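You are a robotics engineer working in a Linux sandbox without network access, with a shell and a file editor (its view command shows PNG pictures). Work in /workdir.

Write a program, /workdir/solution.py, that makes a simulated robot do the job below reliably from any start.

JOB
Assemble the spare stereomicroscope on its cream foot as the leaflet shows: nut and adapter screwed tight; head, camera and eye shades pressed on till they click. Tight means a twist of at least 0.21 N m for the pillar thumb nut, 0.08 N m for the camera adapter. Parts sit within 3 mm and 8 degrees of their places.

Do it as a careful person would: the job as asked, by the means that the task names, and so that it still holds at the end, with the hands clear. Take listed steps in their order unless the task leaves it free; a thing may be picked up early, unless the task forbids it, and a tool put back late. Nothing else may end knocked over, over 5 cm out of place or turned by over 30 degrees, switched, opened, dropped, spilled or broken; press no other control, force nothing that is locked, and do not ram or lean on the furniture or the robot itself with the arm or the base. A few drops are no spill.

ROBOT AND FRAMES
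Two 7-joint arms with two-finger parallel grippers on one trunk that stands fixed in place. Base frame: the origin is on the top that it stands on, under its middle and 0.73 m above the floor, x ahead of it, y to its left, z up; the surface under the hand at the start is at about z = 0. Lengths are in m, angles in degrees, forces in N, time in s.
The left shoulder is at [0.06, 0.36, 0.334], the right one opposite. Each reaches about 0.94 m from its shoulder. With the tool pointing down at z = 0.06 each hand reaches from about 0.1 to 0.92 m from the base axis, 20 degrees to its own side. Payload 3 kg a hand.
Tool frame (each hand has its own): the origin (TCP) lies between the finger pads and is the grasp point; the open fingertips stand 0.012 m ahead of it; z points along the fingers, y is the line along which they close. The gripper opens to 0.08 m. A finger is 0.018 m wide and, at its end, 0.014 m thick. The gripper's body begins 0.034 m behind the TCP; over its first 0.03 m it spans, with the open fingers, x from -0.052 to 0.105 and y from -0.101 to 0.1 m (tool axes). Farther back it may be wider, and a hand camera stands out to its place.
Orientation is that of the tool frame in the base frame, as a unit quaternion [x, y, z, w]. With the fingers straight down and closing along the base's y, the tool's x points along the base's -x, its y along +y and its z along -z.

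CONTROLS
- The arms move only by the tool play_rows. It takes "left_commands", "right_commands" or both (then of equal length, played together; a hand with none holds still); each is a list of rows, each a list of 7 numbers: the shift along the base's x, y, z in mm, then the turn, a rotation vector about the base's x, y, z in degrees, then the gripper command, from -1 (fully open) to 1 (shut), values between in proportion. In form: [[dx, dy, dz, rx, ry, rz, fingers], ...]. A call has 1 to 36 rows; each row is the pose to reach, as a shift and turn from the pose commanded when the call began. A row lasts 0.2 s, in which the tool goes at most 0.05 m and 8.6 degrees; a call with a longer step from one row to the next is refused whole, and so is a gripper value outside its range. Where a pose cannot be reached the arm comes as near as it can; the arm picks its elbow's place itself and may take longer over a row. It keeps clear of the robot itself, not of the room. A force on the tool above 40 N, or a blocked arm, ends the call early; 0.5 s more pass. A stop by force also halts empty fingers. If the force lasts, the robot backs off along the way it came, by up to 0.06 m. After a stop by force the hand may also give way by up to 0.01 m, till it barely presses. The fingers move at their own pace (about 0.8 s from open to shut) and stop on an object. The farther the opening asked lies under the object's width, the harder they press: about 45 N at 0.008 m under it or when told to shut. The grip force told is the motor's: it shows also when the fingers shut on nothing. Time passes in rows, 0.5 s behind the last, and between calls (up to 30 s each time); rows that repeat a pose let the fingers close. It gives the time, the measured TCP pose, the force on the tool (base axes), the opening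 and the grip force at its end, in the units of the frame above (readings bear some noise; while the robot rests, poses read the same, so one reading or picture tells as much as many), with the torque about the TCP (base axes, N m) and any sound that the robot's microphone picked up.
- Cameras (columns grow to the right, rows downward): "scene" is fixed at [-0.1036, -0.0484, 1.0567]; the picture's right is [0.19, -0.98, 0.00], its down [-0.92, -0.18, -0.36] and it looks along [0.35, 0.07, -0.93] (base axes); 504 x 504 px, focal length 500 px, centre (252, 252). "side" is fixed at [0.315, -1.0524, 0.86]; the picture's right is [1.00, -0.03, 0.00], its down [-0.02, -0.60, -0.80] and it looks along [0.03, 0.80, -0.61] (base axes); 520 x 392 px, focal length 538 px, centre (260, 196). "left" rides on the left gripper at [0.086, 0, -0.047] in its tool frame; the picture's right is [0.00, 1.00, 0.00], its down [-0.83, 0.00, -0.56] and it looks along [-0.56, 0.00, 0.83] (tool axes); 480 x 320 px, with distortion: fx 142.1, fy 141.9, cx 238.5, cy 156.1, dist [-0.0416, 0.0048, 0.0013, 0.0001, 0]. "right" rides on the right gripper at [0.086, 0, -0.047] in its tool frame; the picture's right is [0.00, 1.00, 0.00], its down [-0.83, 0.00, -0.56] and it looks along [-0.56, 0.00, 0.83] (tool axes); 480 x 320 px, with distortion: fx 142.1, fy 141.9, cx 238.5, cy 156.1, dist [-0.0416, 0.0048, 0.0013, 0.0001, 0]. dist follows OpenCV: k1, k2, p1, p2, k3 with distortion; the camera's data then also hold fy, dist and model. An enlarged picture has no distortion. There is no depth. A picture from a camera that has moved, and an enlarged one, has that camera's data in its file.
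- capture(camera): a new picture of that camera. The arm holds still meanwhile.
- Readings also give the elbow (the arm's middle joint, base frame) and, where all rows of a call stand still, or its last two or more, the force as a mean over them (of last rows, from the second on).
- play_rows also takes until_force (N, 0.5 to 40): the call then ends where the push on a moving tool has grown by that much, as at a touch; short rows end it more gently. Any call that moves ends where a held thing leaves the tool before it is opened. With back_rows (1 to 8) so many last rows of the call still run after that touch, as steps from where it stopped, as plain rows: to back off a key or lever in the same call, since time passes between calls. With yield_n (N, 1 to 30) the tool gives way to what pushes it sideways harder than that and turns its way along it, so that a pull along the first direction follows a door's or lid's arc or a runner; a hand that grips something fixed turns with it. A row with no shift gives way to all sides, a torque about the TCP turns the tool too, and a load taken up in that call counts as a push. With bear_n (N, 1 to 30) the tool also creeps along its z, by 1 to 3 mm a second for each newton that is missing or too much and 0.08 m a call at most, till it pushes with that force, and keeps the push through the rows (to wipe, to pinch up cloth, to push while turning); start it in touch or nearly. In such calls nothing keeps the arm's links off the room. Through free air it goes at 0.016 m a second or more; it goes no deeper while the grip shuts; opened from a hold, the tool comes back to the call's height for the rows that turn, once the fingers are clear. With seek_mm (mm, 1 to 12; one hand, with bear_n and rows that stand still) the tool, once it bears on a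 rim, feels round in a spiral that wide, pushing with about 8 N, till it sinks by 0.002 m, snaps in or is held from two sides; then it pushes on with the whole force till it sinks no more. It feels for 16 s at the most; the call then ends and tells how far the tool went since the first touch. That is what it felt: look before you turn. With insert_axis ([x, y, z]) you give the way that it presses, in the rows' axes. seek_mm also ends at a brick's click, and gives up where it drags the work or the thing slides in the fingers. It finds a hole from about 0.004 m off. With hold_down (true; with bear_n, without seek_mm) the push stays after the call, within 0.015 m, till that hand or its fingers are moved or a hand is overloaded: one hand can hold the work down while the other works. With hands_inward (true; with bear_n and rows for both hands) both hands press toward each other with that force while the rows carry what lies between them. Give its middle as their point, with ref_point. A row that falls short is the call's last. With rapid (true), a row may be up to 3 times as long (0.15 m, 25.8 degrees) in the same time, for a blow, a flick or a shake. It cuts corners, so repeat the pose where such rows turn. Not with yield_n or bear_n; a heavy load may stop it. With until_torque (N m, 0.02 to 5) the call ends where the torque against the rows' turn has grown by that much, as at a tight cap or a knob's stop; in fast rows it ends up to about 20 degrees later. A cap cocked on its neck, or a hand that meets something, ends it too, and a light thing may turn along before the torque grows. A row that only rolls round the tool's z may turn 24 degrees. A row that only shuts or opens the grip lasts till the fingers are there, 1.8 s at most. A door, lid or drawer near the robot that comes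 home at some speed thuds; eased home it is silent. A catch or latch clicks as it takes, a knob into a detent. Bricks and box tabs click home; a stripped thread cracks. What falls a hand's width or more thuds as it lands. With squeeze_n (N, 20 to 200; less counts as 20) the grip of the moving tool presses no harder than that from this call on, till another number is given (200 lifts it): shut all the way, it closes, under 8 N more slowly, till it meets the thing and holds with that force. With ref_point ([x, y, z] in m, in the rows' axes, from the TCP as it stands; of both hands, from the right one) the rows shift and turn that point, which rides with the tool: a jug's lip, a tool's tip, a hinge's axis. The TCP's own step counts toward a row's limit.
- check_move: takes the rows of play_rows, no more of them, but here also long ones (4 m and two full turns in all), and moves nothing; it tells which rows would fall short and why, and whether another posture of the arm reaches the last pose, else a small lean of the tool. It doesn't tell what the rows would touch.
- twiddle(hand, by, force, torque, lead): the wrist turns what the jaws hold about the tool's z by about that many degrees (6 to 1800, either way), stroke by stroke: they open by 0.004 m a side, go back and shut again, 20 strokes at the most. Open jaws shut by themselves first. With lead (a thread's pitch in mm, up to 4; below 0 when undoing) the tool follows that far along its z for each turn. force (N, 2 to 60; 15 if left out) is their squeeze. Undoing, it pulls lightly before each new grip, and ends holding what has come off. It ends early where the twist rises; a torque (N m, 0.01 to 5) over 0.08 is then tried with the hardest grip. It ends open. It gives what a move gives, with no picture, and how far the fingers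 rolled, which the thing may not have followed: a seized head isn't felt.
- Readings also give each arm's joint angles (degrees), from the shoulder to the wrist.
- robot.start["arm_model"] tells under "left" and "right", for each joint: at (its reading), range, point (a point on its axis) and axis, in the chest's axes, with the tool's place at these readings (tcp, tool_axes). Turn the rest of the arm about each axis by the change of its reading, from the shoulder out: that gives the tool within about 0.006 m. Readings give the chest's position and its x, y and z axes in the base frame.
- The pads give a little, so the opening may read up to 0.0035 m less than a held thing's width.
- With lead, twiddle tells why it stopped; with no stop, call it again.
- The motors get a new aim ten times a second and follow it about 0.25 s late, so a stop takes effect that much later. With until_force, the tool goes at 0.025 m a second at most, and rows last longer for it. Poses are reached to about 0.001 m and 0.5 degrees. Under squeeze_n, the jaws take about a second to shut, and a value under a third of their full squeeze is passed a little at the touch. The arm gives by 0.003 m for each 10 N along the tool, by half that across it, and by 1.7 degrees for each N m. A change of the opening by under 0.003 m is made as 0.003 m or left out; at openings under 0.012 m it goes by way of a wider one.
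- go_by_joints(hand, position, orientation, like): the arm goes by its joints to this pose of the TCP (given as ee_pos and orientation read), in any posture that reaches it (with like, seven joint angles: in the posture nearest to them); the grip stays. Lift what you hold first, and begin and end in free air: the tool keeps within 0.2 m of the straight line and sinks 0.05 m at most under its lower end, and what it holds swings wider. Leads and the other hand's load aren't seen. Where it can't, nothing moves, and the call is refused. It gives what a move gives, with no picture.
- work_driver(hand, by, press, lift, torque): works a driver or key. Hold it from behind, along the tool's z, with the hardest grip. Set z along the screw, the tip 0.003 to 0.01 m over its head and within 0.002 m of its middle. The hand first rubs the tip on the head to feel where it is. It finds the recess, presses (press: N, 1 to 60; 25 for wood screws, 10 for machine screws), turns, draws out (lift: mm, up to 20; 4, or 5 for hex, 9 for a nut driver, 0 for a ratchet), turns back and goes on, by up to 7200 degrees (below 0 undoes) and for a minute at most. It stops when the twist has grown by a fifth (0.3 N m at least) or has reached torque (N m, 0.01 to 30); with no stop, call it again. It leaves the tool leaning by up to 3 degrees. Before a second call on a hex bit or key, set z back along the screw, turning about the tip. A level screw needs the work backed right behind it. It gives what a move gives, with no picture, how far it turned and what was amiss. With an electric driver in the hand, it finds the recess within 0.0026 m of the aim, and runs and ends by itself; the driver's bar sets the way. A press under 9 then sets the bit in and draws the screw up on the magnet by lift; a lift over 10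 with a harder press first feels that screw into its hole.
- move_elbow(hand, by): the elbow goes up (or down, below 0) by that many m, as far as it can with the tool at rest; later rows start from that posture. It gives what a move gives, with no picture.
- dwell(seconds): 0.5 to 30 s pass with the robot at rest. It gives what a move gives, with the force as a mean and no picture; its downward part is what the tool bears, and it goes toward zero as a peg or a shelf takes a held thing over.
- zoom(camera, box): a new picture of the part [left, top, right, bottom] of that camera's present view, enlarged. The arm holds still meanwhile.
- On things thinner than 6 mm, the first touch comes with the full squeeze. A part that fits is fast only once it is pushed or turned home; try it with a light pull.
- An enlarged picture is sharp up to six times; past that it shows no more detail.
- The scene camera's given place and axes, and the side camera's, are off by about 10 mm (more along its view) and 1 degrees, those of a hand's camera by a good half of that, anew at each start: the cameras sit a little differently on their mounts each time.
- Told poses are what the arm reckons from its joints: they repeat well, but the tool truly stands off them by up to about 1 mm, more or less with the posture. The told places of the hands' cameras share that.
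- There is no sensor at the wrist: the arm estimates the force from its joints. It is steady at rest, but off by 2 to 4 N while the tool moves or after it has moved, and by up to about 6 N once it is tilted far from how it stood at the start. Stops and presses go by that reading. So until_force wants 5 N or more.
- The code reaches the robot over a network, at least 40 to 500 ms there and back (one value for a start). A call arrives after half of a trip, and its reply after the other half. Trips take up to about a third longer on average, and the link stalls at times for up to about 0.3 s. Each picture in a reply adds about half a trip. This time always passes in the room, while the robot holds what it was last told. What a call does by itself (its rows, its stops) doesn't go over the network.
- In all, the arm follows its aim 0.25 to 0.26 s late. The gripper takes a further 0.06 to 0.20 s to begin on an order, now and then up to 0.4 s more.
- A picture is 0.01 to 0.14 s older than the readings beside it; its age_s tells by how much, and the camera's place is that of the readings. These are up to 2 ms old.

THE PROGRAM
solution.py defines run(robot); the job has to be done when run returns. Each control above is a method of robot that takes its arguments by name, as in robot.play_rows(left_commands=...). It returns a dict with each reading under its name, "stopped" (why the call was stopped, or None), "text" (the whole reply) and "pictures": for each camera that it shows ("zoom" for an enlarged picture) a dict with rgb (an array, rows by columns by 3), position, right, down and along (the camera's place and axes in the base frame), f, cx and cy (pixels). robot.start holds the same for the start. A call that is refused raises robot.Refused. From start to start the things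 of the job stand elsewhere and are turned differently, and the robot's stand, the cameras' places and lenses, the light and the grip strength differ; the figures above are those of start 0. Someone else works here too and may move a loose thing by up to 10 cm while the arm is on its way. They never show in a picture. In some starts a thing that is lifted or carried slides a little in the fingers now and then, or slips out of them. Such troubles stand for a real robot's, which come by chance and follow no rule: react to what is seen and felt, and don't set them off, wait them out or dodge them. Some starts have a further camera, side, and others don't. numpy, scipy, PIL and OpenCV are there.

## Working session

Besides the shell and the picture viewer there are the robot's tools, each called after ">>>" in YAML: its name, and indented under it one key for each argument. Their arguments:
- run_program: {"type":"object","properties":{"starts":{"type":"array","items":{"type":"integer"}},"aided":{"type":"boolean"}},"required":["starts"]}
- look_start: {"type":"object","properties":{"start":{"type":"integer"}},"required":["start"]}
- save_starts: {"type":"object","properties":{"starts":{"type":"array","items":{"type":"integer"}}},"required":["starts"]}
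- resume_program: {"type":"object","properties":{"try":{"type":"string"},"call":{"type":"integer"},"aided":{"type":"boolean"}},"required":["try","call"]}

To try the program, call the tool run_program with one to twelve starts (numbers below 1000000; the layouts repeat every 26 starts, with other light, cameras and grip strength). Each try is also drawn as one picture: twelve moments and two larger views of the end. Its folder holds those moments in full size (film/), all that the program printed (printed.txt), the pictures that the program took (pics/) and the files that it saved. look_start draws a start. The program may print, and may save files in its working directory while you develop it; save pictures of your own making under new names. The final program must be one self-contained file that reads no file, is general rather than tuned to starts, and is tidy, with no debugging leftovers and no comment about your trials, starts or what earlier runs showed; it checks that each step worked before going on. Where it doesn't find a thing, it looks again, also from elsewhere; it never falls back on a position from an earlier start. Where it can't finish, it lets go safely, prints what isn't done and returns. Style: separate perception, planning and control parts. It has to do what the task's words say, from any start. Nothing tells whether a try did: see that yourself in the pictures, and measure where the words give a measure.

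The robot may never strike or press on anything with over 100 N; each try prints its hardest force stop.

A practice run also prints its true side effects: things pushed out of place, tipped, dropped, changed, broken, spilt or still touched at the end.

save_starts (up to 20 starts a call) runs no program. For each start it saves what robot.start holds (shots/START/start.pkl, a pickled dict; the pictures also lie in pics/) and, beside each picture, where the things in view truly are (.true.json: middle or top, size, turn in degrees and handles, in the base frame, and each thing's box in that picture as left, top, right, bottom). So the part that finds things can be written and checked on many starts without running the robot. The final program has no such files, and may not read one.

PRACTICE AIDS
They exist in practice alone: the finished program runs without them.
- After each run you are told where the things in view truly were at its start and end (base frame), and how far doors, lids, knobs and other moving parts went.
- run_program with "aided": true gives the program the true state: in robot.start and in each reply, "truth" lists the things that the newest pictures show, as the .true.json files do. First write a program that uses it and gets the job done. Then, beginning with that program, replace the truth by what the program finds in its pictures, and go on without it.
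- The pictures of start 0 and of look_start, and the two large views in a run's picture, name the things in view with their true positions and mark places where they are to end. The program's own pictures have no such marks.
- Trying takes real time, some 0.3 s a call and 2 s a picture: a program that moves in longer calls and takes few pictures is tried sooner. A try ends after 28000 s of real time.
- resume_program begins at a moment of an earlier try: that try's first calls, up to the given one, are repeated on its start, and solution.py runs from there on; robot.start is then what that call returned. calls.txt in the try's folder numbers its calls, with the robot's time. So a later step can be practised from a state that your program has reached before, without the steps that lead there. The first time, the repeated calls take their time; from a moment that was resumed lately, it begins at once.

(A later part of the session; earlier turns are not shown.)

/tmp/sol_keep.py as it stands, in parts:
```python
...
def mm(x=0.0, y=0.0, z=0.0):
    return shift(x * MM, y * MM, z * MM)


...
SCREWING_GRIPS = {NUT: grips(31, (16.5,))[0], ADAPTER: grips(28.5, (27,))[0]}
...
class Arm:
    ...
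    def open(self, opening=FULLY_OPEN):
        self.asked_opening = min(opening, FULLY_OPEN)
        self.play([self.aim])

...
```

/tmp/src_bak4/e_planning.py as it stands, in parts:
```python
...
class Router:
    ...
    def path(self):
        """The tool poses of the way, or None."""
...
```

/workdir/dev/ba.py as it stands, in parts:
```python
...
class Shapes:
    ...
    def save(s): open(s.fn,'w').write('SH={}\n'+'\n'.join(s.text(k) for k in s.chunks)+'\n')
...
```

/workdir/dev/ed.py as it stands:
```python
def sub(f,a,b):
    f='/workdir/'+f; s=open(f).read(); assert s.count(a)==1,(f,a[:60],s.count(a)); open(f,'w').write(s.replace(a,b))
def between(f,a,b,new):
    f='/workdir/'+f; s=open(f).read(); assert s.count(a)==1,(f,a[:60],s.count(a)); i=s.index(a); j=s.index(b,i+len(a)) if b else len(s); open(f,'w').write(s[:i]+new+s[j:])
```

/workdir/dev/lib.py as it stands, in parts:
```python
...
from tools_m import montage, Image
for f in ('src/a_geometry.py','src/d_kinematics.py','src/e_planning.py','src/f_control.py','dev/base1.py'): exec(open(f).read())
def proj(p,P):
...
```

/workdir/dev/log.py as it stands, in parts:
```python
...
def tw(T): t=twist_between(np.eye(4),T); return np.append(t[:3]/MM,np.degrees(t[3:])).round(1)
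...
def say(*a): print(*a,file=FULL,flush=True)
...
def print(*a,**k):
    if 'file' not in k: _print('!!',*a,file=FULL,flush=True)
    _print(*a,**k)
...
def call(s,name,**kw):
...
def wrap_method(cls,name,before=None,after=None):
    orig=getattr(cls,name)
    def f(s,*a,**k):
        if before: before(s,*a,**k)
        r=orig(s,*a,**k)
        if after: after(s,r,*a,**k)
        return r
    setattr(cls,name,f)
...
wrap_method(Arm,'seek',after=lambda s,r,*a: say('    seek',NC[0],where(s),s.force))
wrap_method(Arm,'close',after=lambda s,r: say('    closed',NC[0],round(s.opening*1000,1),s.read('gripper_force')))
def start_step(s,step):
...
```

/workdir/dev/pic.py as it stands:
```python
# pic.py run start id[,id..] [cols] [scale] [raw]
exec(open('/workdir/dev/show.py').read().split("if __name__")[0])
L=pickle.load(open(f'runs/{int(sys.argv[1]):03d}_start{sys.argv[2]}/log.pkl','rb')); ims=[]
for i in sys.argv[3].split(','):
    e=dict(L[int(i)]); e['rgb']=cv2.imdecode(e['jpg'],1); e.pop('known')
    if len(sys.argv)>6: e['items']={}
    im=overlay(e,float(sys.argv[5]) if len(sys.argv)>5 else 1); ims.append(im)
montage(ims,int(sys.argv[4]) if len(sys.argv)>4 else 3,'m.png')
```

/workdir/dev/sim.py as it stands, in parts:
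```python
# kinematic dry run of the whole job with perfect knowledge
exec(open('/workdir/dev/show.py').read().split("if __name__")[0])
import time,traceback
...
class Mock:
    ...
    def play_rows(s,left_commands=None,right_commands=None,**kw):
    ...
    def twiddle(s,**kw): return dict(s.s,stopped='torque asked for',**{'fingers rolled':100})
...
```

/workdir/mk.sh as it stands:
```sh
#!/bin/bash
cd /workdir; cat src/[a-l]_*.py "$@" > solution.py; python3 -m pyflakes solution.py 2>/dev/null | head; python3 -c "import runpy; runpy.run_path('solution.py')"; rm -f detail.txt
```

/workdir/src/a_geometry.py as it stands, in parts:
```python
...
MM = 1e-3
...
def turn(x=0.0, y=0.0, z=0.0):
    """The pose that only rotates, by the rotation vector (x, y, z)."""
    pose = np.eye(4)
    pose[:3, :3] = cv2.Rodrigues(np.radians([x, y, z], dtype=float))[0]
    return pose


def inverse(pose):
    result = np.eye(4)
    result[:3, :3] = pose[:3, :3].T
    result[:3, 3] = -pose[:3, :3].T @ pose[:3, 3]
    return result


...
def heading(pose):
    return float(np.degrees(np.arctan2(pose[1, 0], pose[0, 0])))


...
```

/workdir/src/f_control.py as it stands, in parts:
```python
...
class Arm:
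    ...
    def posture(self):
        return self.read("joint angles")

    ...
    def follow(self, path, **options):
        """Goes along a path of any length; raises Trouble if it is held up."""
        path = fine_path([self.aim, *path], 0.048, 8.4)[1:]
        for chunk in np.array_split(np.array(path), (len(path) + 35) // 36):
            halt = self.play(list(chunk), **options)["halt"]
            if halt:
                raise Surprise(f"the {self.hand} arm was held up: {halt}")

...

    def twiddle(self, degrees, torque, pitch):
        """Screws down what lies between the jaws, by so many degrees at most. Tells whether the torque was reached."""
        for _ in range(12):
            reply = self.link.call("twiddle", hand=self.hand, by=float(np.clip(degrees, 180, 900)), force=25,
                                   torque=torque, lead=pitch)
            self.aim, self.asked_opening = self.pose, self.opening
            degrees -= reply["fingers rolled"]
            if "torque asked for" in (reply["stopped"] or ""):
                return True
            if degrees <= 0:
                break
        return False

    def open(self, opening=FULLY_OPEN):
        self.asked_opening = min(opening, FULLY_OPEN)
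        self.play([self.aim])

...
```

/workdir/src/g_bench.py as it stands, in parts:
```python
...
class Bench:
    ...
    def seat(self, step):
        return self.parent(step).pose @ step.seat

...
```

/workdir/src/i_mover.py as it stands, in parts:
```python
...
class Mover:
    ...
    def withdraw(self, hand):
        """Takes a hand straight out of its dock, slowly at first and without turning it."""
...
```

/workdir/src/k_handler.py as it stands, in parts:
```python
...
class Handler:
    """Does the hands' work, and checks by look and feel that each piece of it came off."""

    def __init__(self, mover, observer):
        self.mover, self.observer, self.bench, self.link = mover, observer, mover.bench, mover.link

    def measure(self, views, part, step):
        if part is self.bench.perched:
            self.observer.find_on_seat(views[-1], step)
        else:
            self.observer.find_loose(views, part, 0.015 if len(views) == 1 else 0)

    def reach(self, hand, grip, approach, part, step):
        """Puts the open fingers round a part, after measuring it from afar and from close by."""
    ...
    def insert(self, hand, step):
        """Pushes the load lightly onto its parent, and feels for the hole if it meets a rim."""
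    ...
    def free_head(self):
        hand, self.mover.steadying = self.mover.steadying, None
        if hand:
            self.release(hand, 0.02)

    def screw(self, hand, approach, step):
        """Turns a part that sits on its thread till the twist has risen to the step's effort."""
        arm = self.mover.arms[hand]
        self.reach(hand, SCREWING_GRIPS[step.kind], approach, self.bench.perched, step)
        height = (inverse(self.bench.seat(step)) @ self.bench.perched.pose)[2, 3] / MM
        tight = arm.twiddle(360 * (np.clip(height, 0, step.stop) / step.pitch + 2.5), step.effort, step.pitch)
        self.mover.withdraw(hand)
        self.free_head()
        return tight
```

```bash
cd /workdir; grep -n "def best_turning" src/*.py; grep -n -A24 "def best_turning" src/g_bench.py; grep -n -A12 "^SCREWING_GRIPS" src/*.py; grep -n "Step(" src/b_xkit.py | cut -c1-160; ls runs/048_start30/film; python3 dev/pic.py 48 30 125,126,127 3
```

```text
src/g_bench.py:184:def best_turning(planner, step, part):
184:def best_turning(planner, step, part):
185-    """The best approach to screw a part down, if the hand has room to turn all round; else None."""
186-    grip, dock = SCREWING_GRIPS[step.kind], seat_dock(step, part.pose)
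187-    sweep = [part.pose @ choice @ mm(z=-step.stop) @ grip.tool for choice in dock.turns]
188-    return best_approach(planner, grip, dock) if planner.hand_clearance(sweep, HAND_BALLS).min() > 3 * MM else None
189-
190-
191-def steadying_options(planners, head):
192-    """The ways to take the head from its side: cost, hand, grip and approach."""
193-    for (hand, planner), grip in itertools.product(planners.items(), STEADYING_GRIPS):
194-        approach = best_approach(planner, grip, Dock(head.pose, [np.eye(4)], -(head.pose @ grip.tool)[:3, 2], 0.05, 0.02))
195-        if approach:
196-            yield approach.cost + grip.cost, hand, grip, approach
197-
198-
199-def best_transfer(planners, choices, source, targets, penalty):
200-    """The hand and the grip that best suit the source and one of the targets; or None. The targets differ only in
201-    place and are listed by preference. `penalty` rates a hand and a grip by past trouble."""
202-    found = []
203-    choices = [grip for grip in choices if all(dock.over_table(grip).any() for dock in (source, *targets[:1]))]
204-    for cost, hand, grip in sorted(((grip.cost + penalty(hand, grip), hand, grip) for grip in choices for hand in planners),
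205-                                   key=lambda option: option[0]):
206-        if len(found) > 20 or any(cost > transfer.cost - 1 for transfer in found):
207-            break
208-        pick = best_approach(planners[hand], grip, source)
src/b_xkit.py:203:SCREWING_GRIPS = {NUT: grips(31, (16.5,))[0], ADAPTER: grips(28.5, (27,))[0]}
src/b_xkit.py-204-STEADYING_GRIPS = [grip for side in (1, -1) for pitch in (-90, -80, -70, -60)
src/b_xkit.py-205-                   for grip in grips(58, (25,), (pitch,), (90 + side * 90,), (side * 38, 0), cost=pitch / 10 + 4.5)]
186:    Step(DISC, FOOT, mm(0, -27, 16), 4, stop=2),
187:    *(Step(CLIP, FOOT, mm(side * 50, -19, 19.5) @ turn(z=90 + side * 90), 12, stop=2) for side in (1, -1)),
188:    Step(COLLAR, FOOT, mm(0, 57, 66), 86, "slide", 28),
189:    Step(FOCUS_ARM, FOOT, mm(0, 57, 90), 62, stop=4),
190:    Step(NUT, FOCUS_ARM, mm(z=48), 14, "screw", 7.8, effort=0.36, pitch=1.25),
191:    *(Step(WHEEL, FOCUS_ARM, axle @ mm(z=23), 15) for axle in AXLES),
192:    Step(LIGHT, FOCUS_ARM, mm(0, -84, 12.3), 22, stop=4),
193:    Step(OBJECTIVE, LIGHT, mm(z=-8), 43, stop=4),
194:    Step(ZOOM_RING, OBJECTIVE, mm(z=54), 34, stop=4),
195:    Step(HEAD, OBJECTIVE, mm(z=74), 14, "press", 5, effort=32),
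196:    Step(ADAPTER, HEAD, mm(0, 12.1, 40.3), 11.4, "screw", 2.7, effort=0.22, pitch=1.0),
197:    Step(CAMERA, ADAPTER, mm(z=31.7), 10, "press", 6.5, effort=30),
198:    *(Step(EYEPIECE, HEAD, pose @ mm(z=4.5), 20, stop=1) for pose in TUBES),
199:    *(Step(SHADE, EYEPIECE, mm(z=41.2), 8, "press", 2, effort=22, which=which) for which in (0, 1))]
00_0s.png
01_46s.png
02_96s.png
03_142s.png
04_254s.png
05_396s.png
06_624s.png
07_919s.png
08_1135s.png
09_1358s.png
10_1736s.png
11_2066s.png
```

```bash
cd /workdir; python3 - <<'E'
from PIL import Image
a=Image.open('runs/048_start30/film/09_1358s.png'); print(a.size)
m=Image.open('m.png'); print(m.size)
W=max(a.size[0]*2,m.size[0]); o=Image.new('RGB',(W,a.size[1]*2+m.size[1])); o.paste(a.resize((a.size[0]*2,a.size[1]*2)),(0,0)); o.paste(m,(0,a.size[1]*2)); o.save('m2.png')
E
```

```text
(640, 400)
(1440, 320)
```

View /workdir/m2.png

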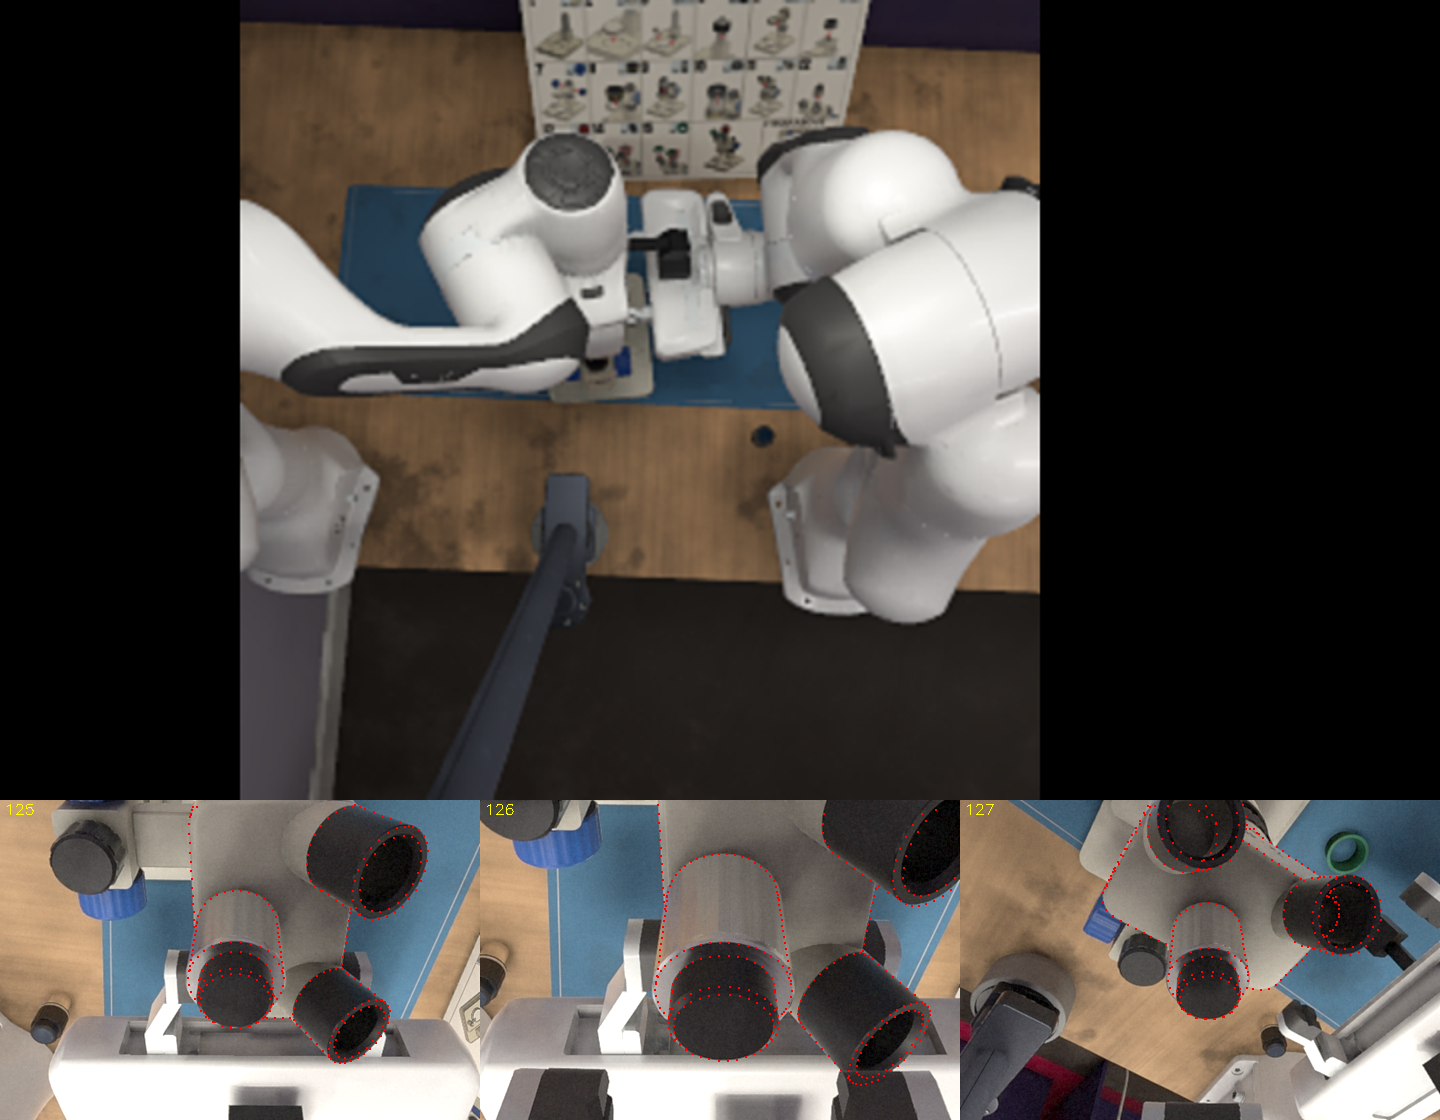

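```bash
cd /workdir; cat > solution.py <<'E'
import numpy as np
from scipy.spatial.transform import Rotation as R
def show(t,r):
    print(t, r.get('stopped'), r.get('fingers rolled'), r.get('strokes'), 'L', np.round(np.array(r['left_ee_pos'])*1000,1), np.round(R.from_quat(r['left_orientation']).as_euler('ZYX',degrees=True),1), r['left_width'], r['left_joint angles'], 'R', np.round(np.array(r['right_ee_pos'])*1000,1), r['left_wrist_force'])
def run(robot):
    show('start',robot.start)
    r=robot.twiddle(hand='left',by=900.0,force=25,torque=0.22,lead=1.0); show('tw',r); print(r['text'][:900])
    r=robot.twiddle(hand='left',by=900.0,force=25,torque=0.22,lead=1.0); show('tw',r); print(r['text'][:500])
E
```

```text
(no output)
```

>>> resume_program:
  try: "048_start30"
  call: 580
  aided: true

```text
start 30: the program ran to its end; ended at 1407 s after 2 calls; force stops 0; side effects: ms head is still touched; ms tube is still touched; picture: runs/049_start30/film.png
truly, at the start (base frame, m): microscope foot middle [0.269, -0.023, 0.076], turned 97.0 degrees; stage disc middle [0.27, 0.142, 0.005], turned -82.0 degrees; stage clip middle [0.256, 0.215, 0.009], turned 165.0 degrees; stage clip middle [0.459, 0.098, 0.009], turned 35.0 degrees; stop collar middle [0.363, 0.211, 0.012], turned -17.0 degrees; focus arm middle [0.058, 0.146, 0.024], turned -131.0 degrees; blue focus wheel middle [0.431, -0.009, 0.01], turned 135.0 degrees; blue focus wheel middle [0.305, 0.348, 0.01], turned 147.0 degrees; yellow-banded light ring middle [0.405, -0.394, 0.018], turned -143.0 degrees; zoom objective middle [0.155, -0.168, 0.044], turned -35.0 degrees; ribbed zoom ring middle [0.192, -0.408, 0.01], turned -173.0 degrees; eyepiece middle [0.414,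 -0.288, 0.025], turned -59.0 degrees; eyepiece middle [0.138, -0.254, 0.025], turned -62.0 degrees; pillar thumb nut middle [0.118, 0.033, 0.01], turned 168.0 degrees; binocular head middle [0.303, -0.26, 0.035], turned -101.0 degrees; camera adapter middle [0.42, -0.08, 0.015], turned -56.0 degrees
truly, at the end (base frame, m): microscope foot middle [0.269, -0.023, 0.076], turned 97.0 degrees; stage disc middle [0.296, -0.02, 0.021], turned -74.0 degrees; stage clip middle [0.283, 0.015, 0.029], turned -82.0 degrees; stage clip middle [0.293, -0.057, 0.029], turned 97.0 degrees; stop collar middle [0.213, -0.03, 0.078], turned -83.0 degrees; focus arm middle [0.261, -0.024, 0.114], turned 97.0 degrees; blue focus wheel middle [0.209, 0.001, 0.116], turned -173.0 degrees; blue focus wheel middle [0.217, -0.062, 0.116], turned -173.0 degrees; yellow-banded light ring middle [0.297, -0.02, 0.121], turned -13.0 degrees; zoom objective middle [0.297, -0.018, 0.14], turned -57.0 degrees; ribbed zoom ring middle [0.297, -0.017, 0.16], turned -104.0 degrees; eyepiece middle [0.414, -0.288, 0.025], turned -59.0 degrees; eyepiece middle [0.138, -0.254, 0.025], turned -62.0 degrees; pillar thumb nut middle [0.213, -0.031, 0.147], turned 125.0 degrees; binocular head middle [0.302, -0.013, 0.205], turned 98.0 degrees; camera adapter middle [0.283, -0.014, 0.232], turned -132.0 degrees
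start None None None L [282.6 -18.  236.6] [ 97.9  -0.2 179.7] 0.0388 [58.8, -10.6, 0.8, 146.1, -0.2, 44.6, -22.3] R [301.1 -56.4 192.2] [0.3, 0.5, 0.5]
tw the arm has no room for the strokes 183.0 5 L [283.6 -23.4 239.9] [ -82.1   -0.4 -179.9] 0.0295 [67.5, -10.4, -7.8, 145.3, -1.8, 44.6, -201.1] R [301.3 -56.4 191.3] [-2.0, 1.0, -0.2]
t: 1358.5
left_ee_pos: [0.2836, -0.0234, 0.2399]
left_orientation: [0.754, -0.657, 0.003, 0.002]
left_wrist_force: [-2.0, 1.0, -0.2]
left_wrist_torque: [-0.3, 0.02, -0.03]
left_width: 0.0295
left_gripper_force: 24.0
left_joint angles: [67.5, -10.4, -7.8, 145.3, -1.8, 44.6, -201.1]
left_elbow: [0.0789, 0.343, 0.66]
right_ee_pos: [0.3013, -0.0564, 0.1913]
right_orientation: [-0.531, 0.467, 0.531, 0.467]
right_wrist_force: [4.3, 3.1, -3.1]
right_wrist_torque: [-0.27, 0.38, 0.09]
right_width: 0.0559
right_gripper_force: 36.0
right_joint angles: [74.7, 9.7, -52.4, 163.4, 106.6, 94.3, -167.6]
right_elbow: [0.15, -0.2779, 0.637]
chest position: [-0.0, 0.0001, 0.3339]
chest axes: [[1.0, 0.0, 0.0], [0.0, 1.0, 0.0], [0.0, 0.0, 1.0]]
fingers rolled: 183.0
strokes: 5
stopped: the arm has no room for the strokes
tw the arm has no room for the strokes 111.0 5 L [284.7 -21.  243.6] [-76.6  -1.  179.8] 0.0291 [80.6, -12.0, -21.5, 145.8, -5.5, 44.6, -193.2] R [301.4 -56.2 191.7] [-0.3, -0.3, 0.2]
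t: 1407.3
left_ee_pos: [0.2847, -0.021, 0.2436]
left_orientation: [0.785, -0.62, 0.006, 0.007]
left_wrist_force: [-0.3, -0.3, 0.2]
left_wrist_torque: [0.02, 0.09, 0.06]
left_width: 0.0291
left_gripper_force: 23.8
left_joint angles: [80.6, -12.0, -21.5, 145.8, -5.5, 44.6, -193.2]
left_elbow: [0.091, 0.356, 0.6589]
right_ee_pos: [0.3014, -0.0562, 0.1917]
right_orientation: [0.531, -0.467, -0.531, -0.467]
right_wrist_force: [3.8, 2.1, -1.0]
right_wrist_torque: [0.02, 0.32, -0.09]
right_width: 0.055
```

```bash
cd /workdir; cat > solution.py <<'E'
import numpy as np
from scipy.spatial.transform import Rotation as R
def show(t,r):
    print(t, r['t'], r.get('stopped'), r.get('fingers rolled'), r.get('strokes'), 'L', np.round(np.array(r['left_ee_pos'])*1000,1), np.round(R.from_quat(r['left_orientation']).as_euler('ZYX',degrees=True),1), r['left_width'], r['left_joint angles'][6], 'R', np.round(np.array(r['right_ee_pos'])*1000,1), r['left_wrist_force'],r['left_wrist_torque'],[k for k in r if 'reach' in k or 'short' in k])
def run(robot):
    show('start',robot.start); print([j['range'] for j in robot.start['arm_model']['left']['joints']] if 'arm_model' in robot.start and 'joints' in robot.start['arm_model']['left'] else '')
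    f=1-2*0.0388/0.08
    for sgn in (1,-1):
        r=robot.check_move(left_commands=[[0,0,0,0,0,sgn*a,f] for a in range(15,200,15)]); print(sgn, r['text'][:600])
    for sgn in (1,-1):
        for k in range(6):
            r=robot.play_rows(left_commands=[[0,0,0,0,0,sgn*a,f] for a in (8,16,24,30)]); show('roll',r)
        for k in range(2):
            r=robot.play_rows(left_commands=[[0,0,0,0,0,-sgn*a,f] for a in range(10,91,10)]); show('back',r)
    for k in range(3):
        r=robot.twiddle(hand='left',by=80.0,force=25,torque=0.22,lead=1.0); show('tw',r)
E
```

```text
(no output)
```

>>> resume_program:
  try: "048_start30"
  call: 580
  aided: true

```text
start 30: the program ran to its end; ended at 1406 s after 21 calls; force stops 0; side effects: ms head is still touched; picture: runs/050_start30/film.png
truly, at the start (base frame, m): microscope foot middle [0.269, -0.023, 0.076], turned 97.0 degrees; stage disc middle [0.27, 0.142, 0.005], turned -82.0 degrees; stage clip middle [0.256, 0.215, 0.009], turned 165.0 degrees; stage clip middle [0.459, 0.098, 0.009], turned 35.0 degrees; stop collar middle [0.363, 0.211, 0.012], turned -17.0 degrees; focus arm middle [0.058, 0.146, 0.024], turned -131.0 degrees; blue focus wheel middle [0.431, -0.009, 0.01], turned 135.0 degrees; blue focus wheel middle [0.305, 0.348, 0.01], turned 147.0 degrees; yellow-banded light ring middle [0.405, -0.394, 0.018], turned -143.0 degrees; zoom objective middle [0.155, -0.168, 0.044], turned -35.0 degrees; ribbed zoom ring middle [0.192, -0.408, 0.01], turned -173.0 degrees; eyepiece middle [0.414, -0.288, 0.025], turned -59.0 degrees; eyepiece middle [0.138, -0.254, 0.025], turned -62.0 degrees; pillar thumb nut middle [0.118, 0.033, 0.01], turned 168.0 degrees; binocular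 head middle [0.303, -0.26, 0.035], turned -101.0 degrees; camera adapter middle [0.42, -0.08, 0.015], turned -56.0 degrees
truly, at the end (base frame, m): microscope foot middle [0.269, -0.023, 0.076], turned 97.0 degrees; stage disc middle [0.296, -0.02, 0.021], turned -74.0 degrees; stage clip middle [0.283, 0.015, 0.029], turned -82.0 degrees; stage clip middle [0.293, -0.057, 0.029], turned 97.0 degrees; stop collar middle [0.213, -0.03, 0.078], turned -83.0 degrees; focus arm middle [0.261, -0.024, 0.114], turned 97.0 degrees; blue focus wheel middle [0.209, 0.001, 0.116], turned -173.0 degrees; blue focus wheel middle [0.217, -0.062, 0.116], turned -173.0 degrees; yellow-banded light ring middle [0.297, -0.02, 0.12], turned -14.0 degrees; zoom objective middle [0.297, -0.019, 0.139], turned -57.0 degrees; ribbed zoom ring middle [0.297, -0.019, 0.159], turned -104.0 degrees; eyepiece middle [0.414, -0.288, 0.025], turned -59.0 degrees; eyepiece middle [0.138, -0.254, 0.025], turned -62.0 degrees; pillar thumb nut middle [0.213, -0.031, 0.147], turned 125.0 degrees; binocular head middle [0.303, -0.016, 0.204], turned 98.0 degrees; camera adapter middle [0.283, -0.018, 0.232], turned -66.0 degrees
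0.24, 0.1, 0.14] []
roll 1323.7 None None None L [282.2 -18.2 236.3] [-171.5   -0.2  179.8] 0.0388 65.8 R [300.4 -56.1 192. ] [-0.1, 0.7, -1.4] [-0.04, 0.05, 0.11] []
roll 1325.4 None None None L [282.5 -17.8 236.9] [-141.7   -0.4 -179.9] 0.0388 95.4 R [300.4 -56.2 192. ] [0.6, 1.7, -0.4] [-0.24, 0.08, 0.2] []
roll 1327.2 None None None L [282.1 -18.3 236.9] [-111.8   -0.3  180. ] 0.0388 118.6 R [300.5 -56.2 192. ] [-0.2, 1.4, 0.6] [-0.08, 0.14, 0.0] []
roll 1329.0 None None None L [281.8 -17.8 236.4] [-81.9  -0.2 179.7] 0.0388 118.7 R [300.5 -56.2 192. ] [0.0, 0.2, -0.9] [-0.05, 0.1, 0.19] []
back 1331.7 None None None L [282.3 -18.3 236.9] [-171.9   -0.6  180. ] 0.0388 40.2 R [300.5 -56.3 191.9] [-0.8, 0.8, -1.3] [-0.03, -0.17, -0.03] []
back 1334.4 None None None L [282.2 -18.4 236.3] [ 97.8  -0.5 180. ] 0.0388 -37.3 R [300.5 -56.5 191.9] [-1.0, 1.1, 1.1] [-0.02, 0.0, 0.13] []
roll 1336.1 None None None L [282.3 -18.3 236.6] [ 68.1  -0.3 179.9] 0.0388 -64.5 R [300.5 -56.4 191.9] [-1.1, 0.0, 0.0] [-0.04, -0.09, 0.1] []
roll 1337.8 None None None L [282.4 -18.4 236.8] [ 37.8  -0.5 179.8] 0.0388 -93.3 R [300.5 -56.4 191.8] [-0.1, 2.7, -0.9] [-0.36, 0.09, 0.12] []
roll 1339.5 None None None L [281.9 -18.  236.8] [  7.8  -0.6 179.7] 0.0388 -121.9 R [300.5 -56.4 191.8] [-1.7, 2.0, 0.8] [-0.25, -0.25, -0.03] []
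roll 1341.1 None None None L [281.8 -18.1 237.1] [ -22.3   -0.4 -179.9] 0.0388 -150.3 R [300.6 -56.4 191.8] [-2.0, 1.7, -1.2] [-0.28, -0.06, 0.06] []
roll 1342.9 None None None L [281.8 -17.8 236.9] [ -51.7   -0.5 -179.9] 0.0386 -178.9 R [300.8 -56.5 191.7] [-2.0, 1.7, -0.1] [-0.02, 0.18, 0.15] []
roll 1344.7 None None None L [282.  -18.3 236.3] [ -82.    -0.5 -179.9] 0.0388 -208.4 R [300.5 -56.4 191.9] [-0.2, 2.1, 0.3] [-0.25, 0.01, 0.2] []
back 1347.4 None None None L [282.4 -18.2 236.5] [  8.4  -0.3 180. ] 0.0388 -120.8 R [300.2 -55.7 192. ] [-0.7, 0.9, 0.5] [-0.06, 0.04, 0.13] []
back 1350.1 None None None L [282.2 -18.3 236.6] [  98.3   -0.4 -179.9] 0.0388 -35.9 R [300.4 -55.9 191.9] [-0.6, 2.0, -0.6] [-0.22, -0.04, 0.17] []
tw 1358.3 None 80.0 2 L [283.4 -19.1 236.4] [  18.1   -0.2 -179.9] 0.0458 -108.8 R [300.5 -56.2 191.7] [-1.4, 0.1, 0.3] [0.04, -0.08, 0.04] []
tw 1366.4 None 80.0 2 L [281.7 -20.5 236. ] [ -62.     0.4 -179.8] 0.0452 -185.4 R [301.1 -55.7 191.4] [-3.2, -1.1, 0.0] [-0.06, -0.1, 0.04] []
tw 1405.4 None 80.0 4 L [282.8 -20.1 237.4] [ -22.5   -0.3 -179.8] 0.0452 -146.3 R [301.2 -55.5 191.6] [-1.5, -1.4, 1.3] [-0.21, 0.17, 0.05] []
```

```bash
cd /workdir; cat src/d_kinematics.py src/i_mover.py; cat dev/ed.py; grep -n "twiddle" dev/*.py | head
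```

```text
# ======================================================================================
# Planning: the arms' kinematics
# ======================================================================================

UPPER_ARM, FOREARM, ELBOW_OFFSET, WRIST_OFFSET, WRIST_TO_TCP = 0.316, 0.384, 0.0825, 0.088, 0.207
LINKS = ((0, 0, 0), (0, 0, -90), (0, UPPER_ARM, 90), (ELBOW_OFFSET, 0, 90),
         (-ELBOW_OFFSET, FOREARM, -90), (0, 0, 90), (WRIST_OFFSET, 0, 90))
LINK_POSES = np.array([turn(x=twist) @ shift(reach, 0, rise) for reach, rise, twist in LINKS])


def spins(radians):
    """Poses that turn about z, one for each of the angles."""
    poses = np.zeros(np.shape(radians) + (4, 4))
    poses[..., 0, 0] = poses[..., 1, 1] = np.cos(radians)
    poses[..., 1, 0] = np.sin(radians)
    poses[..., 0, 1] = -poses[..., 1, 0]
    poses[..., 2, 2] = poses[..., 3, 3] = 1
    return poses


class Kinematics:
    """Forward and inverse kinematics of one arm. A posture holds the seven joint readings."""

    def __init__(self, hand, start):
        model = start["arm_model"][hand]
        self.side = side = 1 if hand == "right" else -1
        self.signs = np.array([side, 1, side, -1, side, -1, side])
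        self.zeros = np.array([0, 0, 0, 0, 0, 180, 0])
        self.low, self.high = np.array(model["range"]).T
        self.shoulder = shift(*np.add(start["chest position"], model["point"][0]))
        self.mount = shift(z=WRIST_TO_TCP) @ turn(z=180)

    def frames(self, postures):
        """The poses of the seven links and of the tool, for any array of postures."""
        joints = spins(np.radians(self.signs * postures + self.zeros))
        frames = [self.shoulder]
        for index, link in enumerate(LINK_POSES):
            frames.append(frames[-1] @ link @ joints[..., index, :, :])
        return np.stack(frames[1:] + [frames[-1] @ self.mount], axis=-3)

    def tool(self, postures):
        return self.frames(postures)[..., -1, :, :]

    def slack(self, postures):
        """How many degrees the joint nearest to its end has left."""
        return np.minimum(postures - self.low, self.high - postures).min(axis=-1)

    def postures(self, tool, step=4.0):
        """Postures that reach a tool pose, sampled along the last joint's range."""
        last = np.radians(self.signs[6] * np.arange(self.low[6], self.high[6], step))
        wrist = tool @ inverse(self.mount) @ spins(-last) @ inverse(LINK_POSES[6])
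        span = wrist[:, :3, 3] - self.shoulder[:3, 3]
        a, upper, fore = ELBOW_OFFSET, UPPER_ARM, FOREARM
        along, across = 2 * (upper * fore - a * a), -2 * a * (upper + fore)
        cosine = ((span ** 2).sum(1) - 2 * a * a - upper ** 2 - fore ** 2) / np.hypot(along, across)
        elbow = np.arctan2(across, along) - np.arccos(np.clip(cosine, -1, 1))
        side = a * np.cos(elbow) + upper * np.sin(elbow) - a
        ahead = upper * np.cos(elbow) - a * np.sin(elbow) + fore
        x, y, z = np.einsum("nij,ni->jn", wrist[:, :3, :3], span)
        valid = (np.abs(cosine) < 1) & (np.abs(z) < np.abs(side))
        first_roll = np.arcsin(np.clip(z / side, -1, 1))
        found = []
        for roll in (first_roll, np.pi - first_roll):
            bend = np.arctan2(ahead, side * np.cos(roll)) - np.arctan2(y, x)
            lower = LINK_POSES[3] @ spins(elbow) @ LINK_POSES[4] @ spins(roll) @ LINK_POSES[5] @ spins(bend)
            r = wrist[:, :3, :3] @ lower[:, :3, :3].transpose(0, 2, 1)
            for flip in (1, -1):
                found.append(np.stack([
                    np.arctan2(flip * r[:, 1, 2], flip * r[:, 0, 2]),
                    flip * np.arccos(np.clip(r[:, 2, 2], -1, 1)),
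                    np.arctan2(flip * r[:, 2, 1], -flip * r[:, 2, 0]),
                    elbow, roll, bend, last], axis=1)[valid])
        middle = (self.low + self.high) / 2
        postures = middle + wrap((np.degrees(np.concatenate(found)) - self.zeros) * self.signs - middle)
        return postures[self.slack(postures) > 0]

    def track(self, postures, tool):
        """Where the least joint motion takes each posture when the tool goes to a nearby pose."""
        for attempt in range(4):
            frames = self.frames(postures)
            now, axes, points = frames[:, -1], frames[:, :7, :3, 2], frames[:, :7, :3, 3]
            miss = np.hstack([tool[:3, 3] - now[:, :3, 3],
                              np.cross(now[:, :3, :3], tool[None, :3, :3], axis=1).sum(2) / 2])
            if attempt == 3:
                return postures, np.abs(miss).max(axis=1) < 0.002
            jacobian = np.concatenate([np.cross(axes, now[:, None, :3, 3] - points), axes], axis=2)
            square = jacobian.transpose(0, 2, 1) @ jacobian + 1e-4 * np.eye(6)
            step = (jacobian @ np.linalg.solve(square, miss[..., None]))[..., 0]
            postures = postures + self.signs * np.degrees(step)


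# ======================================================================================
# Control: taking the arms through the room
# ======================================================================================

@dataclass
class Load:
    part: Part
    grip: Grip
    as_gripped: np.ndarray  # the part's pose in the tool frame when it was taken
    in_tool: np.ndarray     # and when it was last seen
    place: Approach         # where it is to go
    failures: int = 0


def other_hand(hand):
    return HANDS[1 - HANDS.index(hand)]


class Mover:
    """Routes one arm at a time through free air. The other one is parked first, unless it is steadying the work."""

    def __init__(self, link, bench):
        self.link, self.bench = link, bench
        self.arms = {hand: Arm(link, hand) for hand in HANDS}
        self.loads = dict.fromkeys(HANDS)
        self.exits = dict.fromkeys(HANDS)       # for a hand in a dock, the pose from which it went in
        self.steadying = None

    def lift_hands(self):
        for arm in self.arms.values():
            arm.move(shift(-0.04, 0, 0.14) @ arm.aim)

    def room_taken(self):
        """The lowest and the highest corner of a ground plan that holds both arms as they stand, with a margin."""
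        balls = np.vstack([arm_balls(arm.kinematics, arm.posture, arm.opening) for arm in self.arms.values()])
        places, radii = balls[:, :2], balls[:, 3:] + Router.MARGIN
        return (places - radii).min(axis=0), (places + radii).max(axis=0)

    def planner(self, hand, *without, other_posture=None):
        """A planner for one arm. Unless told otherwise, the other one is taken to be parked if it need not stay."""
        other = self.arms[other_hand(hand)]
        if other_posture is None:
            other_posture = other.posture if other.hand == self.steadying else PARKED
        balls = arm_balls(other.kinematics, other_posture, other.opening)
        balls[np.flatnonzero(LINK_OF_BALL == 0), 3] += SHOULDER_BERTH
        posts = [post(x, y, r, z - r, z + r) for x, y, z, r in balls]
        return Planner(self.arms[hand].kinematics, self.bench.blocks(*without) + posts)

    def planners(self, *without):
        return {hand: self.planner(hand, *without) for hand in HANDS if hand != self.steadying}

    def balls(self, hand):
        arm, load = self.arms[hand], self.loads[hand]
        balls = hand_balls(max(arm.opening, arm.asked_opening))
        if load is None:
            return balls
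        hull = transform(load.in_tool, load.part.kind.outline)
        return np.vstack([balls, np.column_stack([hull, np.full(len(hull), 3 * MM)])])

    def route(self, hand, posture):
        """Takes an arm to a posture. Tells whether there was a free way."""
        arm = self.arms[hand]
        planner = self.planner(hand, other_posture=self.arms[other_hand(hand)].posture)
        stages = Router(planner, arm.posture, posture, self.balls(hand)).way()
        for path, end in stages or ():
            arm.follow(path)
            arm.take_posture(end)
        return bool(stages)

    def park(self, hand):
        arm = self.arms[hand]
        if gap(arm.pose, arm.kinematics.tool(PARKED)) > 0.03 and not self.route(hand, PARKED):
            raise Trouble(f"the {hand} arm has no free way to its parking place")

    def make_room(self, hand):
        if other_hand(hand) != self.steadying:
            self.park(other_hand(hand))

    def arrive(self, hand, approach):
        """Takes a hand to the far end of a dock."""
        self.make_room(hand)
        if not self.route(hand, approach.posture):
            raise Trouble(f"the {hand} arm has no free way")
        self.exits[hand] = self.arms[hand].aim

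    def withdraw(self, hand):
        """Takes a hand straight out of its dock, slowly at first and without turning it."""
        arm, exit = self.arms[hand], self.exits[hand]
        if exit is not None:
            end = arm.aim.copy()
            end[:3, 3] = exit[:3, 3]
            near = blend(arm.aim, end, min(0.03 / max(gap(arm.aim, end), 1e-6), 1))
            arm.follow(fine_path([arm.aim, near], 0.008)[1:] + fine_path([near, end])[1:])
            self.exits[hand] = None

    def visit(self, hand, poses):
        """Goes to the least awkward of some tool poses in free air. Tells whether one could be reached."""
        self.make_room(hand)
        planner, now, options = self.planner(hand), self.arms[hand].posture, []
        for pose in poses:
            if planner.hand_clearance(pose, self.balls(hand)) > 0.025:
                cost, postures = planner.best_run([pose])
                options += [(cost + np.abs(postures[0] - now).max() / 200, postures[0])] if cost < 6 else []
        return any(self.route(hand, posture) for _, posture in sorted(options, key=lambda o: o[0])[:3])
def sub(f,a,b):
    f='/workdir/'+f; s=open(f).read(); assert s.count(a)==1,(f,a[:60],s.count(a)); open(f,'w').write(s.replace(a,b))
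def between(f,a,b,new):
    f='/workdir/'+f; s=open(f).read(); assert s.count(a)==1,(f,a[:60],s.count(a)); i=s.index(a); j=s.index(b,i+len(a)) if b else len(s); open(f,'w').write(s[:i]+new+s[j:])
dev/sim.py:24:    def twiddle(s,**kw): return dict(s.s,stopped='torque asked for',**{'fingers rolled':100})
```

```bash
cd /workdir; cat > dev/t_x.py <<'E'
import sys; sys.path.insert(0,'/workdir/dev')
from ed import *
between('src/f_control.py','    def twiddle(self, degrees, torque, pitch):','    def open(self',
'''    def unwind(self, pose, back):
        """Goes to the place and the axis of a pose, and rolls the last joint to so many degrees short of its middle."""
        roll, now = -back - self.kinematics.roll(self.posture), heading(inverse(pose) @ self.aim)
        self.follow([pose @ turn(z=now + share * roll) for share in (0, 0.5, 1)])

    def twiddle(self, degrees, torque, pitch):
        """Screws down what lies between the jaws, by so many degrees at most. Tells whether the torque was reached."""
        reply = self.link.call("twiddle", hand=self.hand, by=degrees, force=25, torque=torque, lead=pitch)
        self.aim, self.asked_opening = self.pose, self.opening
        return "torque asked for" in (reply["stopped"] or "")

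''')
sub('src/d_kinematics.py','''    def postures(self, tool, step=4.0):''','''    def roll(self, posture):
        """How many degrees the last joint has turned the tool about its z from the middle of its range."""
        return self.signs[6] * (posture[6] - (self.low[6] + self.high[6]) / 2)

    def postures(self, tool, step=4.0):''')
between('src/k_handler.py','    def screw(self, hand, approach, step):',None,
'''    def screw(self, hand, approach, step):
        """Turns a part that sits on its thread, centring the hand anew for each stroke. Tells whether it got tight."""
        arm = self.mover.arms[hand]
        self.reach(hand, SCREWING_GRIPS[step.kind], approach, self.bench.perched, step)
        height = np.clip((inverse(self.bench.seat(step)) @ self.bench.perched.pose)[2, 3] / MM, 0, step.stop)
        centred, opening, tight = arm.aim, arm.asked_opening, False
        for turns in np.arange(0, height / step.pitch + 2.5, self.STROKE / 360):
            arm.unwind(centred @ mm(z=min(turns * step.pitch, height)), self.STROKE / 2)
            tight = arm.twiddle(self.STROKE, step.effort, step.pitch)
            if arm.opening < opening - 3 * MM:
                arm.open(opening)
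            if tight:
                break
        self.mover.withdraw(hand)
        self.free_head()
        return tight
''')
sub('src/k_handler.py','''came off."""

    def __init__''','''came off."""

    STROKE = 160

    def __init__''')
sub('dev/log.py',"wrap_method(Arm,'close'","wrap_method(Arm,'twiddle',before=lambda s,*a: TW.append((s.aim,s.link.reading['t'])),after=lambda s,r,*a: say('    stroke',tw(inverse(TW[-1][0])@s.pose),round(s.opening*1000,1),s.posture.round(),round(s.link.reading['t']-TW[-1][1]))); TW=[]\nwrap_method(Arm,'close'")
E
python3 dev/t_x.py; grep -n "def heading" -A4 src/a_geometry.py; grep -n "def fine_path" -A12 src/a_geometry.py; ./mk.sh dev/log.py; python3 -c "import solution"; rm -f detail.txt
```

```text
87:def heading(pose):
88-    return float(np.degrees(np.arctan2(pose[1, 0], pose[0, 0])))
89-
90-
91-def levelled(pose):
```

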